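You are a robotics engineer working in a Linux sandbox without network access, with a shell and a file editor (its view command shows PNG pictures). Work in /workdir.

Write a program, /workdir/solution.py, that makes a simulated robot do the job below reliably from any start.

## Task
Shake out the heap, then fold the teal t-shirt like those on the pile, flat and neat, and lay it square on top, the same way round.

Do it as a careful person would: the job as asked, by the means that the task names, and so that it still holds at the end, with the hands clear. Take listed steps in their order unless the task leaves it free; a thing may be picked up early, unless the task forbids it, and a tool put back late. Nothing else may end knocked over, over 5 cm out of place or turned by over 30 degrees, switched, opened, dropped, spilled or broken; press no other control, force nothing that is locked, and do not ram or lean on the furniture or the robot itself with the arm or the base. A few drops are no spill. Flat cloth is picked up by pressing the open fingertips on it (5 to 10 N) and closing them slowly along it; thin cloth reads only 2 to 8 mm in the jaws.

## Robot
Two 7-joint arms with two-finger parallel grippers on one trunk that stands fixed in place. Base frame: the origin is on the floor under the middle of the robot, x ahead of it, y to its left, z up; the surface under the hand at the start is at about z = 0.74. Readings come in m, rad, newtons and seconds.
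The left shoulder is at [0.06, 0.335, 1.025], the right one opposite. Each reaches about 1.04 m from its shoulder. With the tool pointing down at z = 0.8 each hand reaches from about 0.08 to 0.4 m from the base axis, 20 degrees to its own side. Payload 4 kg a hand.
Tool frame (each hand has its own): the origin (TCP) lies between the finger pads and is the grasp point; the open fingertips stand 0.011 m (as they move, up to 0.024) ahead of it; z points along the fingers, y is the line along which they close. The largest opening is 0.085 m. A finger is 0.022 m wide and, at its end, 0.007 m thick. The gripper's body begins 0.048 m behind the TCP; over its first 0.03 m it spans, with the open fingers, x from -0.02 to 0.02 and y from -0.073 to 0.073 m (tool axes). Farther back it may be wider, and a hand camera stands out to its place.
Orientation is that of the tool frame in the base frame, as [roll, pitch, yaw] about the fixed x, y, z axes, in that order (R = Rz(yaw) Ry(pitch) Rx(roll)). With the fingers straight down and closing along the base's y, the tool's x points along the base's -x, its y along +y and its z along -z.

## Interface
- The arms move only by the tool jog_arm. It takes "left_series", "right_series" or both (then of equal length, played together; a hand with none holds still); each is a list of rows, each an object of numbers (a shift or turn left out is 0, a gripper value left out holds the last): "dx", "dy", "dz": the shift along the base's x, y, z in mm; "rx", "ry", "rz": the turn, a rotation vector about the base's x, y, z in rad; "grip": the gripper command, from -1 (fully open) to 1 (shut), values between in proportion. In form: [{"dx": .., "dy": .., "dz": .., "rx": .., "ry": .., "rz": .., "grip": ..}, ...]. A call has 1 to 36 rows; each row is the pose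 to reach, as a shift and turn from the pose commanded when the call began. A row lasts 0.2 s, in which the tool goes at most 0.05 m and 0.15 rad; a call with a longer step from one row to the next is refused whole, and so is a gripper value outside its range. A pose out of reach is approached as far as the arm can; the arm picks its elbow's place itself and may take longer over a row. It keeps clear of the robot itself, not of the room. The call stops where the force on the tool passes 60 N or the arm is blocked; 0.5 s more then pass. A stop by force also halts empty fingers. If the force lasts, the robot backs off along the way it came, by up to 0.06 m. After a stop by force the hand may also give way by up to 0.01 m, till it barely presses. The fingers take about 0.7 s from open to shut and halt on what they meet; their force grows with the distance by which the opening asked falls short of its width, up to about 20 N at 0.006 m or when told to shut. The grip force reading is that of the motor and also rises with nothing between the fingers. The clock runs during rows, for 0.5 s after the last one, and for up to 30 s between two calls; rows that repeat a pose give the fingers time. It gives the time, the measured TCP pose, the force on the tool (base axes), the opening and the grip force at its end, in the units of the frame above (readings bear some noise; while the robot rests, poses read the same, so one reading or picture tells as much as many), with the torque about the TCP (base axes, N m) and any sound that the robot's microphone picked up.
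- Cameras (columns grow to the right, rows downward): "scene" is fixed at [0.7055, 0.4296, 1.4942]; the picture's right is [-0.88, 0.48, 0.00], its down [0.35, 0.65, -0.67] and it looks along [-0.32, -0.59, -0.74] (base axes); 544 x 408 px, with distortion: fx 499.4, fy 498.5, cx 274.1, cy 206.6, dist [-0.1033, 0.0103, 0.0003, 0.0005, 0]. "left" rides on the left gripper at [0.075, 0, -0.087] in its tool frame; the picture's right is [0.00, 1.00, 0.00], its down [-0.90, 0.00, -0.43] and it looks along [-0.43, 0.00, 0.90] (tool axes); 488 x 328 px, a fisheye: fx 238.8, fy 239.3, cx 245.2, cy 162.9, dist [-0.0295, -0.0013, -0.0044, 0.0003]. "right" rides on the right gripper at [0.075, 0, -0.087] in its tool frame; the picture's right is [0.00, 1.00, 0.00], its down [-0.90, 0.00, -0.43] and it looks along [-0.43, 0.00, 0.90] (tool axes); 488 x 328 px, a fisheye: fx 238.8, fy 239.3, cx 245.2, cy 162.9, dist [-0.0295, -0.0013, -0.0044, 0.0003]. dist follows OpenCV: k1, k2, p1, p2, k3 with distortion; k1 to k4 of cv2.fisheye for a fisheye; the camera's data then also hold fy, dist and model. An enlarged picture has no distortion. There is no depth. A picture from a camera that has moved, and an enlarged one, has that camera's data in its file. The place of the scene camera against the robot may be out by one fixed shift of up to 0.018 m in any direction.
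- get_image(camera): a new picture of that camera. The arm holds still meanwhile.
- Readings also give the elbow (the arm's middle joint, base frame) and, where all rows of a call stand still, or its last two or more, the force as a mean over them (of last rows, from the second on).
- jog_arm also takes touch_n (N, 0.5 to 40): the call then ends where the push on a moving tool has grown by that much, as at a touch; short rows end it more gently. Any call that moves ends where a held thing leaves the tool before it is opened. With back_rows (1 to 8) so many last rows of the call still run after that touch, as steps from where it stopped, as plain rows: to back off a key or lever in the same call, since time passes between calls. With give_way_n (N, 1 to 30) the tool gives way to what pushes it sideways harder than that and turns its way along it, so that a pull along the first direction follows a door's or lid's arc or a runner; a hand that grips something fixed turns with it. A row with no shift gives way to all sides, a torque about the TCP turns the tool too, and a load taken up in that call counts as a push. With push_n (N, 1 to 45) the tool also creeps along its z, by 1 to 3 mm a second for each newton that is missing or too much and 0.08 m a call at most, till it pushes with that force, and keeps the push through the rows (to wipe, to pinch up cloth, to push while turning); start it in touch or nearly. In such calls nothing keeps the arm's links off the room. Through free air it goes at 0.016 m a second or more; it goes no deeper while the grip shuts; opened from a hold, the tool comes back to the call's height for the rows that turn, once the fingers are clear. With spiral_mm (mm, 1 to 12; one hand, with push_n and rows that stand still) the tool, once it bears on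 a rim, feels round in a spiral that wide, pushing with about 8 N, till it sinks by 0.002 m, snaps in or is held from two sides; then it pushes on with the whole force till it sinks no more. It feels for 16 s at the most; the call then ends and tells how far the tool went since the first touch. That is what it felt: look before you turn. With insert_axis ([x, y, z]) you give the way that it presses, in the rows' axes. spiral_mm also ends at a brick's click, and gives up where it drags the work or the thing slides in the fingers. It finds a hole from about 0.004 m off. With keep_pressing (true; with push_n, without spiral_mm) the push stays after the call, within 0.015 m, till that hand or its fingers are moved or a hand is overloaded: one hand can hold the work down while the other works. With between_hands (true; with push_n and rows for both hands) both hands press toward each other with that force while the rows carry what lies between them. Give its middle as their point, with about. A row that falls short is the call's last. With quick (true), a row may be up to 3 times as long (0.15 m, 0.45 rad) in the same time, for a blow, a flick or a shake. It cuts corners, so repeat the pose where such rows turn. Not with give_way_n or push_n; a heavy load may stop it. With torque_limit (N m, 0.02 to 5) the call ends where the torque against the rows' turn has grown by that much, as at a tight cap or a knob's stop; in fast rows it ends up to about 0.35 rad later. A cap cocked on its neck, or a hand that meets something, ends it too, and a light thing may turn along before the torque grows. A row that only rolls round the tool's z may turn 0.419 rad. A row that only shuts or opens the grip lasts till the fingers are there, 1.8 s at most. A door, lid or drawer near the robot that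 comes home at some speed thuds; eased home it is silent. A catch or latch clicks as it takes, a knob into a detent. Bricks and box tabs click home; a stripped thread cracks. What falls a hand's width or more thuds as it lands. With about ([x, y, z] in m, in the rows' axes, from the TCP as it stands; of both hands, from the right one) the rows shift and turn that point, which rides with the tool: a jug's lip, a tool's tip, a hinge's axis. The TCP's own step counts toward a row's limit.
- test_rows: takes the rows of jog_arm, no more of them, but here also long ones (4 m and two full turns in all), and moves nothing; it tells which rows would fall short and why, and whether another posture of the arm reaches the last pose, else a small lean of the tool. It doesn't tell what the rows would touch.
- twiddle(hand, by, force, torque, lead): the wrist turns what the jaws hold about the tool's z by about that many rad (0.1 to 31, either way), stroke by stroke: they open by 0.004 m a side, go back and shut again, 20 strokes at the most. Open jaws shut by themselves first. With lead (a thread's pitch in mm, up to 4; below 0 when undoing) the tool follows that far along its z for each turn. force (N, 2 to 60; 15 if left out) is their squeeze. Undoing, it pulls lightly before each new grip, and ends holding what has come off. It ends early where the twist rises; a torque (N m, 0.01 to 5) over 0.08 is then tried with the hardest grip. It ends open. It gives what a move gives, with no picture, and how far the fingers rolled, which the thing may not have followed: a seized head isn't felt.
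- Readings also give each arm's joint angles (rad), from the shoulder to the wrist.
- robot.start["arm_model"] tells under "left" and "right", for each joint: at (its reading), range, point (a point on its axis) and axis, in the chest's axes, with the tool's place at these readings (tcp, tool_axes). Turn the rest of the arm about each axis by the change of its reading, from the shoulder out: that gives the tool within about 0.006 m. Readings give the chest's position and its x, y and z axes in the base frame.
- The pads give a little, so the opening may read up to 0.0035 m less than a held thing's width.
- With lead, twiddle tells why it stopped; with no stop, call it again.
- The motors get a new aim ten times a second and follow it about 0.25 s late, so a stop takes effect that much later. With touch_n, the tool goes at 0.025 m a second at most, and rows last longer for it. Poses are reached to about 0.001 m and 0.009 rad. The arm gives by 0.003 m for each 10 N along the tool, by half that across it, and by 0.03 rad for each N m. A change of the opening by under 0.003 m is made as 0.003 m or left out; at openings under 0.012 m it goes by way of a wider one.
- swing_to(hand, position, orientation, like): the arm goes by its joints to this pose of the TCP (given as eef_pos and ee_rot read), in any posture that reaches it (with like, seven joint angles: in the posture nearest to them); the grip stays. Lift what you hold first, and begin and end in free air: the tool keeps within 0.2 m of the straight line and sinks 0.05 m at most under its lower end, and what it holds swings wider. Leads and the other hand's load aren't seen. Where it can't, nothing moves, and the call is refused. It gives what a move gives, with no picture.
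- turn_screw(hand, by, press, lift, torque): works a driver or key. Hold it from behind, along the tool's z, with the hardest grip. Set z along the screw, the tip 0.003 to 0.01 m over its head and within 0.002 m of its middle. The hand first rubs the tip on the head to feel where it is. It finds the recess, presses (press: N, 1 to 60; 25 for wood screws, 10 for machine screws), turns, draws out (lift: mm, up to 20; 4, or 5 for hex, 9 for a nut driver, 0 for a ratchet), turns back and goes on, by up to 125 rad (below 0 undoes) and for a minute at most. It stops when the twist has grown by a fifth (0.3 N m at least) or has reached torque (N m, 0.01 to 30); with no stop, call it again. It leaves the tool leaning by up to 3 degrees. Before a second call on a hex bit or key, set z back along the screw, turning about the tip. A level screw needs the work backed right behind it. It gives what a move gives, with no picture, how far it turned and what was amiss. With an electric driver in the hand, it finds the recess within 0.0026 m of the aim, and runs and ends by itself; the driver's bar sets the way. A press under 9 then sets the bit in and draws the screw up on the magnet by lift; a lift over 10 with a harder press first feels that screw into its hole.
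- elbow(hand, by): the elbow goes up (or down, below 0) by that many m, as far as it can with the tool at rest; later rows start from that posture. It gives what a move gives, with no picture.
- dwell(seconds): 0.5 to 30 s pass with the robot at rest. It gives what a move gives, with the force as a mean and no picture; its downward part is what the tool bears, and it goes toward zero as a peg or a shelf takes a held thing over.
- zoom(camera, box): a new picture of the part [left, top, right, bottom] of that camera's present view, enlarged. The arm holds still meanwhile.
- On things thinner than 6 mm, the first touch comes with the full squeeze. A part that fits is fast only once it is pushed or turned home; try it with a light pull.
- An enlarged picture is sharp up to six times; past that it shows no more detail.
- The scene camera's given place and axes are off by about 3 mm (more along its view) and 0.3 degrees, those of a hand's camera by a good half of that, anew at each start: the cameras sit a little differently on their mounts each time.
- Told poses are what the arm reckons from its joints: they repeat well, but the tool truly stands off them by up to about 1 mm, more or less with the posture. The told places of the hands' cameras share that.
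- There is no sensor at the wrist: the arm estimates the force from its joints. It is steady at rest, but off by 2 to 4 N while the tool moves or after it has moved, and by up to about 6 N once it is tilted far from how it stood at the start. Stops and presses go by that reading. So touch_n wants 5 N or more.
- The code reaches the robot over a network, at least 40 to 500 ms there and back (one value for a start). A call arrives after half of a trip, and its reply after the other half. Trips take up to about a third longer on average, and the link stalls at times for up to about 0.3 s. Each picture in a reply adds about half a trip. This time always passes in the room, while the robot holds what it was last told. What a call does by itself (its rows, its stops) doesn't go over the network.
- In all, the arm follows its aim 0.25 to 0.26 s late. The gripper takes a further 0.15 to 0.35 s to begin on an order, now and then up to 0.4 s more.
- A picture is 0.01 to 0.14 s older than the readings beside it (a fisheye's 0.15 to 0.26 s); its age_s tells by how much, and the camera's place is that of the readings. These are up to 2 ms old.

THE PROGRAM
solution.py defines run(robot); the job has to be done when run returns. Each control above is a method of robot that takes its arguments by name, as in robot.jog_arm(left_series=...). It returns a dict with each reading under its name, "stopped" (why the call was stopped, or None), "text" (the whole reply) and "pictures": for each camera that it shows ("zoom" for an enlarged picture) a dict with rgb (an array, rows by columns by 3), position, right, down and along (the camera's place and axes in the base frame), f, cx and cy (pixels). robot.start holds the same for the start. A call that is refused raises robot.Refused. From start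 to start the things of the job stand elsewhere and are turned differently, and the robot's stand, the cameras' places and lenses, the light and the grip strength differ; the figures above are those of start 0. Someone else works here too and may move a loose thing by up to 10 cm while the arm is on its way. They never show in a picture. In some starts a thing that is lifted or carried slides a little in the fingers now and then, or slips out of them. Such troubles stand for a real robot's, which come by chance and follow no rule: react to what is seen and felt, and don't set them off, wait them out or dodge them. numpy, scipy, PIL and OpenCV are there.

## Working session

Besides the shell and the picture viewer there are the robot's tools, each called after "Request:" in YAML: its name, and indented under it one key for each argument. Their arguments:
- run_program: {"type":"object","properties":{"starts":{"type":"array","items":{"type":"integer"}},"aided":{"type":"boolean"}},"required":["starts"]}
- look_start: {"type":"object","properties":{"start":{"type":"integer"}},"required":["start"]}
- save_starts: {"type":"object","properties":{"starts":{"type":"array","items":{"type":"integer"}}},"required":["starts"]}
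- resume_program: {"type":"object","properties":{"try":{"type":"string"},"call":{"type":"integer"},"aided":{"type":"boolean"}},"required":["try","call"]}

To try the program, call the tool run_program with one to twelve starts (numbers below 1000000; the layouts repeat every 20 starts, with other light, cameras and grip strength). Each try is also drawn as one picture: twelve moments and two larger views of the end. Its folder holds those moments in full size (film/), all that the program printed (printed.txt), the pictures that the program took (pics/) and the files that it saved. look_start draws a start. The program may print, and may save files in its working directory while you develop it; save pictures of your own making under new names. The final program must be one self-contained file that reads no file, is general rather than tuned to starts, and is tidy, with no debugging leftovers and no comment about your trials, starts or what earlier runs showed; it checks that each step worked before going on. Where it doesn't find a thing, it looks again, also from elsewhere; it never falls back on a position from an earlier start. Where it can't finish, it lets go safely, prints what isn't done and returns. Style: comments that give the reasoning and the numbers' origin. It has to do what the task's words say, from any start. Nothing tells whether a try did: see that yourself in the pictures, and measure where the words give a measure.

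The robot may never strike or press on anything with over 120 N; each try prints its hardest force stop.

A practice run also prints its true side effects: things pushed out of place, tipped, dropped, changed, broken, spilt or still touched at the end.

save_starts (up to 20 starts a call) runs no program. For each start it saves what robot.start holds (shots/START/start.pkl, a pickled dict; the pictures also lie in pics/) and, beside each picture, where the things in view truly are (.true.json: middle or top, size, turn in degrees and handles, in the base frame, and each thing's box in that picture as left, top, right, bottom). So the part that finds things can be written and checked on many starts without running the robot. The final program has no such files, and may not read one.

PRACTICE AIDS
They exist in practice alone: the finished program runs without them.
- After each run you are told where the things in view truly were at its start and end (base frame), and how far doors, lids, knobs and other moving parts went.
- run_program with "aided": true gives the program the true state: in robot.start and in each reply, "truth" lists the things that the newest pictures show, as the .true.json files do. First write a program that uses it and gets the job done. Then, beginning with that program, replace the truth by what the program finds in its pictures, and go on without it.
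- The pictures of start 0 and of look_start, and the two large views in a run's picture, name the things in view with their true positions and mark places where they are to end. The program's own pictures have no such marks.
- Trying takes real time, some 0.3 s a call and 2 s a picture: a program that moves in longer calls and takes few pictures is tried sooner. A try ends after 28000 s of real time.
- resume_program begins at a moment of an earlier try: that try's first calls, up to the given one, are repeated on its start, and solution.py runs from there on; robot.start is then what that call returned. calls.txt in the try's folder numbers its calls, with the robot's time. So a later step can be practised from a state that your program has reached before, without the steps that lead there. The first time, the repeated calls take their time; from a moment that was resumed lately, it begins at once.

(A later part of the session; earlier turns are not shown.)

View /workdir/runs/036_start250/film.png

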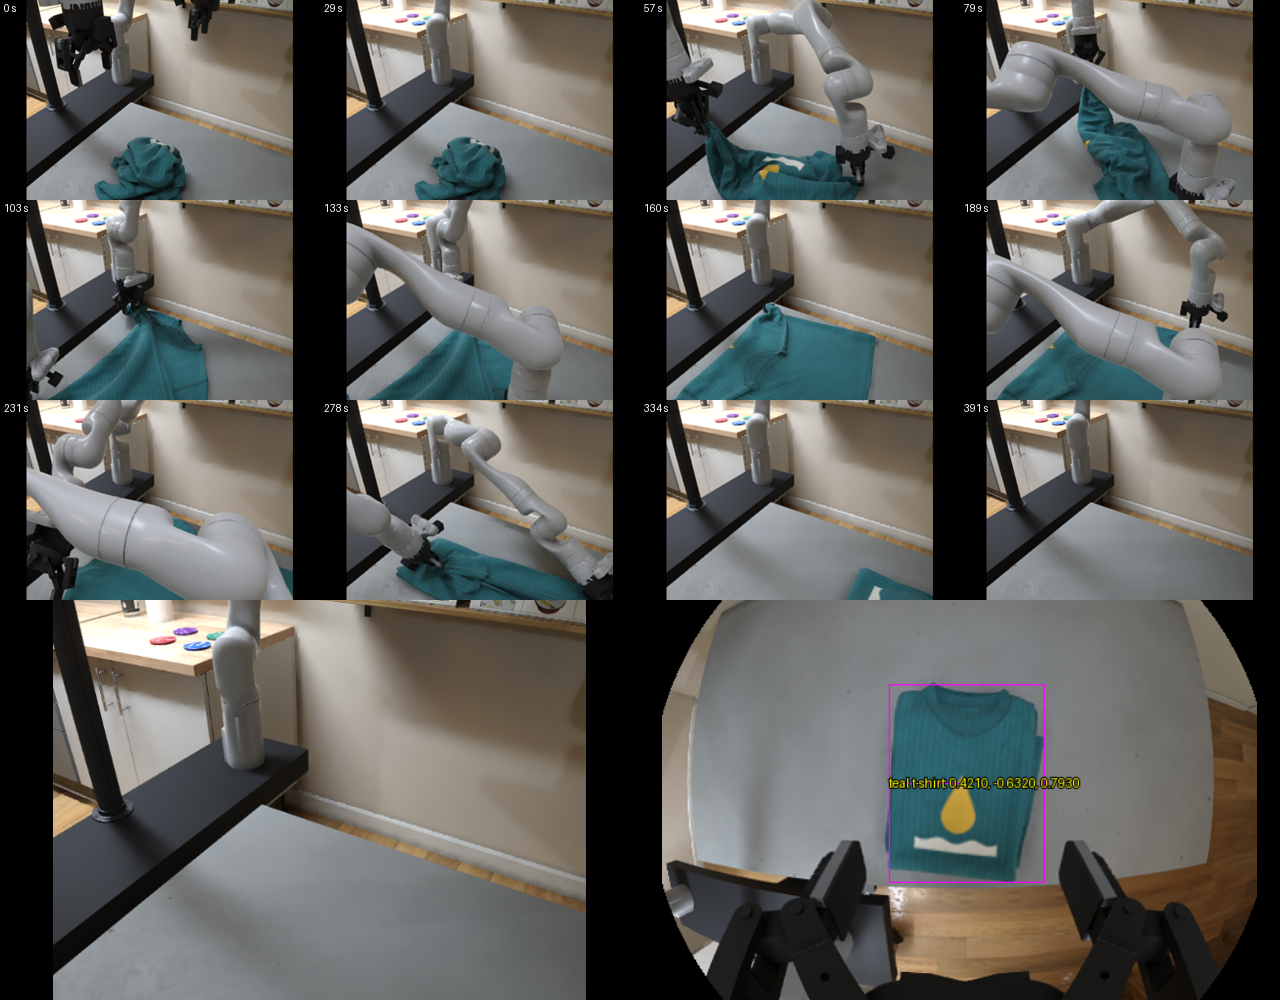

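View /workdir/runs/036_start213/film.png

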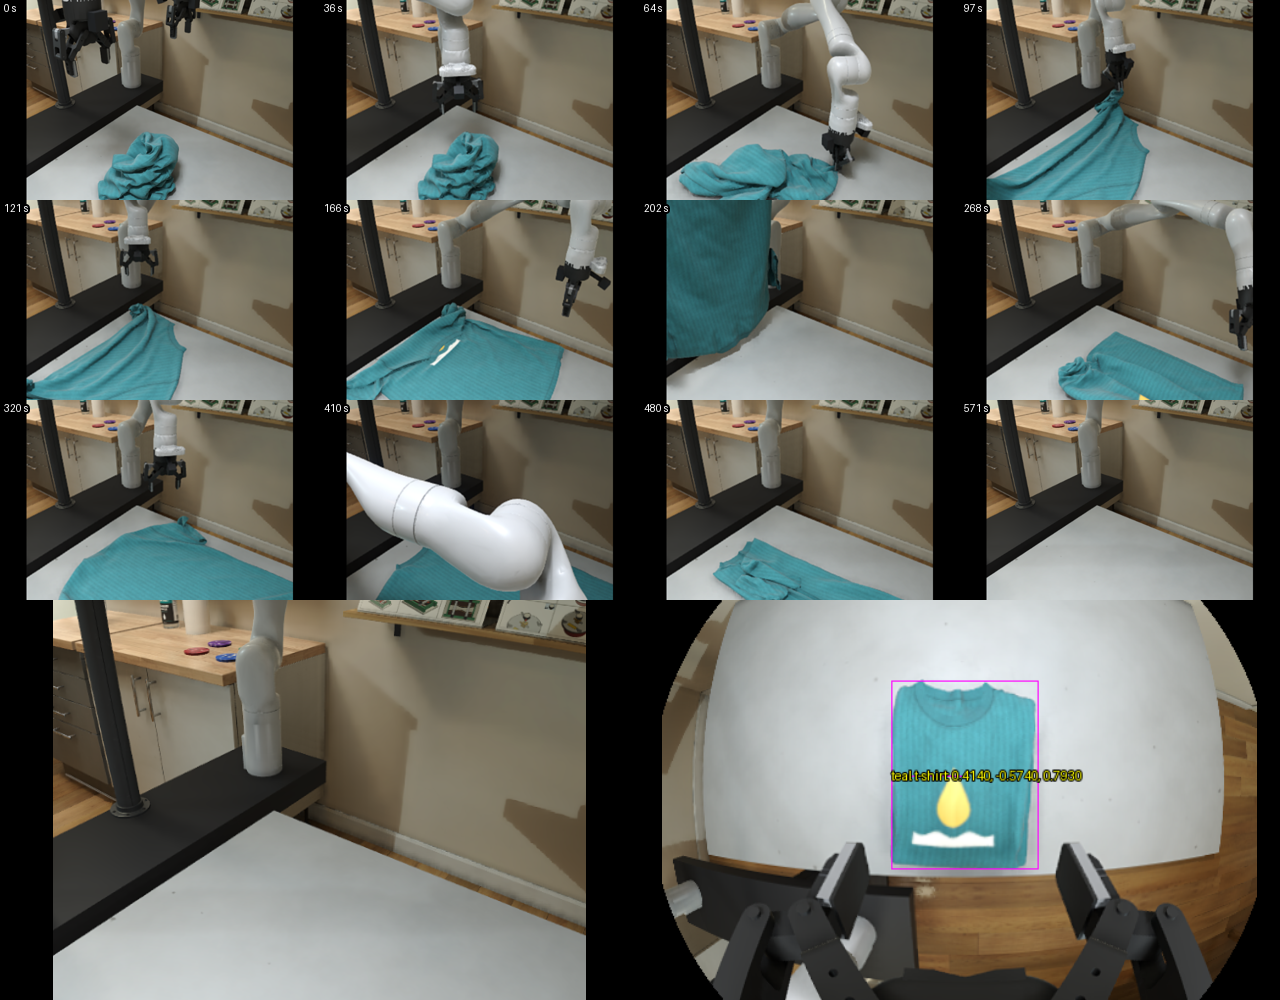

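```bash
cd /workdir && for d in runs/035_* runs/036_*; do echo "== $d"; grep -v "^\s*$" $d/printed.txt | grep -i "attempt\|on the pile\|done\|slip\|lost\|left the" | cut -c1-170; done
```

```text
== runs/035_start213
attempt 1: a move ended early: out of reach
attempt 2: the shirt did not come to lie flat
attempt 3: the shirt did not come to lie flat
not done: the shirt does not lie neatly folded on the pile
== runs/035_start214
on the pile: 0.364 by 0.269 m, from 0.132 left to 0.137 right, the print 0.011 m and 1 degrees off
done: the shirt lies folded on the pile
== runs/035_start215
attempt 1: the sides were not folded in evenly
shaking out anew: the shirt slipped out of the fingers
on the pile: 0.355 by 0.278 m, from 0.138 left to 0.140 right, the print 0.016 m and 1 degrees off
done: the shirt lies folded on the pile
== runs/035_start216
on the pile: 0.362 by 0.299 m, from 0.147 left to 0.153 right, the print 0.013 m and 0 degrees off
attempt 1: the shirt sticks out beyond the pile
on the pile: 0.358 by 0.281 m, from 0.148 left to 0.133 right, the print 0.012 m and -2 degrees off
done: the shirt lies folded on the pile
== runs/035_start217
on the pile: 0.363 by 0.288 m, from 0.143 left to 0.145 right, the print 0.008 m and 2 degrees off
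done: the shirt lies folded on the pile
== runs/035_start218
on the pile: 0.377 by 0.279 m, from 0.134 left to 0.145 right, the print 0.011 m and 1 degrees off
done: the shirt lies folded on the pile
== runs/035_start219
on the pile: 0.353 by 0.297 m, from 0.135 left to 0.162 right, the print 0.001 m and -5 degrees off
attempt 1: the shirt sticks out beyond the pile
on the pile: 0.371 by 0.293 m, from 0.145 left to 0.148 right, the print 0.015 m and 1 degrees off
done: the shirt lies folded on the pile
== runs/035_start220
on the pile: 0.343 by 0.277 m, from 0.137 left to 0.140 right, the print 0.006 m and 1 degrees off
done: the shirt lies folded on the pile
== runs/035_start228
on the pile: 0.364 by 0.287 m, from 0.142 left to 0.146 right, the print 0.002 m and 6 degrees off
done: the shirt lies folded on the pile
== runs/035_start230
on the pile: 0.354 by 0.317 m, from 0.177 left to 0.141 right, the print 0.006 m and 2 degrees off
attempt 1: the shirt sticks out beyond the pile
on the pile: 0.364 by 0.295 m, from 0.160 left to 0.135 right, the print 0.014 m and 3 degrees off
attempt 2: the shirt sticks out beyond the pile
on the pile: 0.356 by 0.310 m, from 0.162 left to 0.148 right, the print 0.017 m and -0 degrees off
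attempt 3: the shirt sticks out beyond the pile
on the pile: 0.353 by 0.305 m, from 0.152 left to 0.153 right, the print 0.013 m and 0 degrees off
done: the shirt lies folded on the pile
== runs/035_start231
on the pile: 0.351 by 0.292 m, from 0.146 left to 0.146 right, the print 0.007 m and 1 degrees off
done: the shirt lies folded on the pile
== runs/035_start232
on the pile: 0.365 by 0.298 m, from 0.155 left to 0.143 right, the print 0.007 m and 2 degrees off
done: the shirt lies folded on the pile
== runs/036_start213
on the pile: 0.355 by 0.272 m, from 0.138 left to 0.134 right, the print 0.016 m and 1 degrees off
done: the shirt lies folded on the pile
== runs/036_start250
on the pile: 0.368 by 0.288 m, from 0.138 left to 0.150 right, the print 0.007 m and -0 degrees off
done: the shirt lies folded on the pile
== runs/036_start251
== runs/036_start270
== runs/036_start290
attempt 1: the sides were not folded in evenly
== runs/036_start310
on the pile: 0.363 by 0.298 m, from 0.142 left to 0.156 right, the print 0.011 m and 3 degrees off
attempt 1: the shirt sticks out beyond the pile
```

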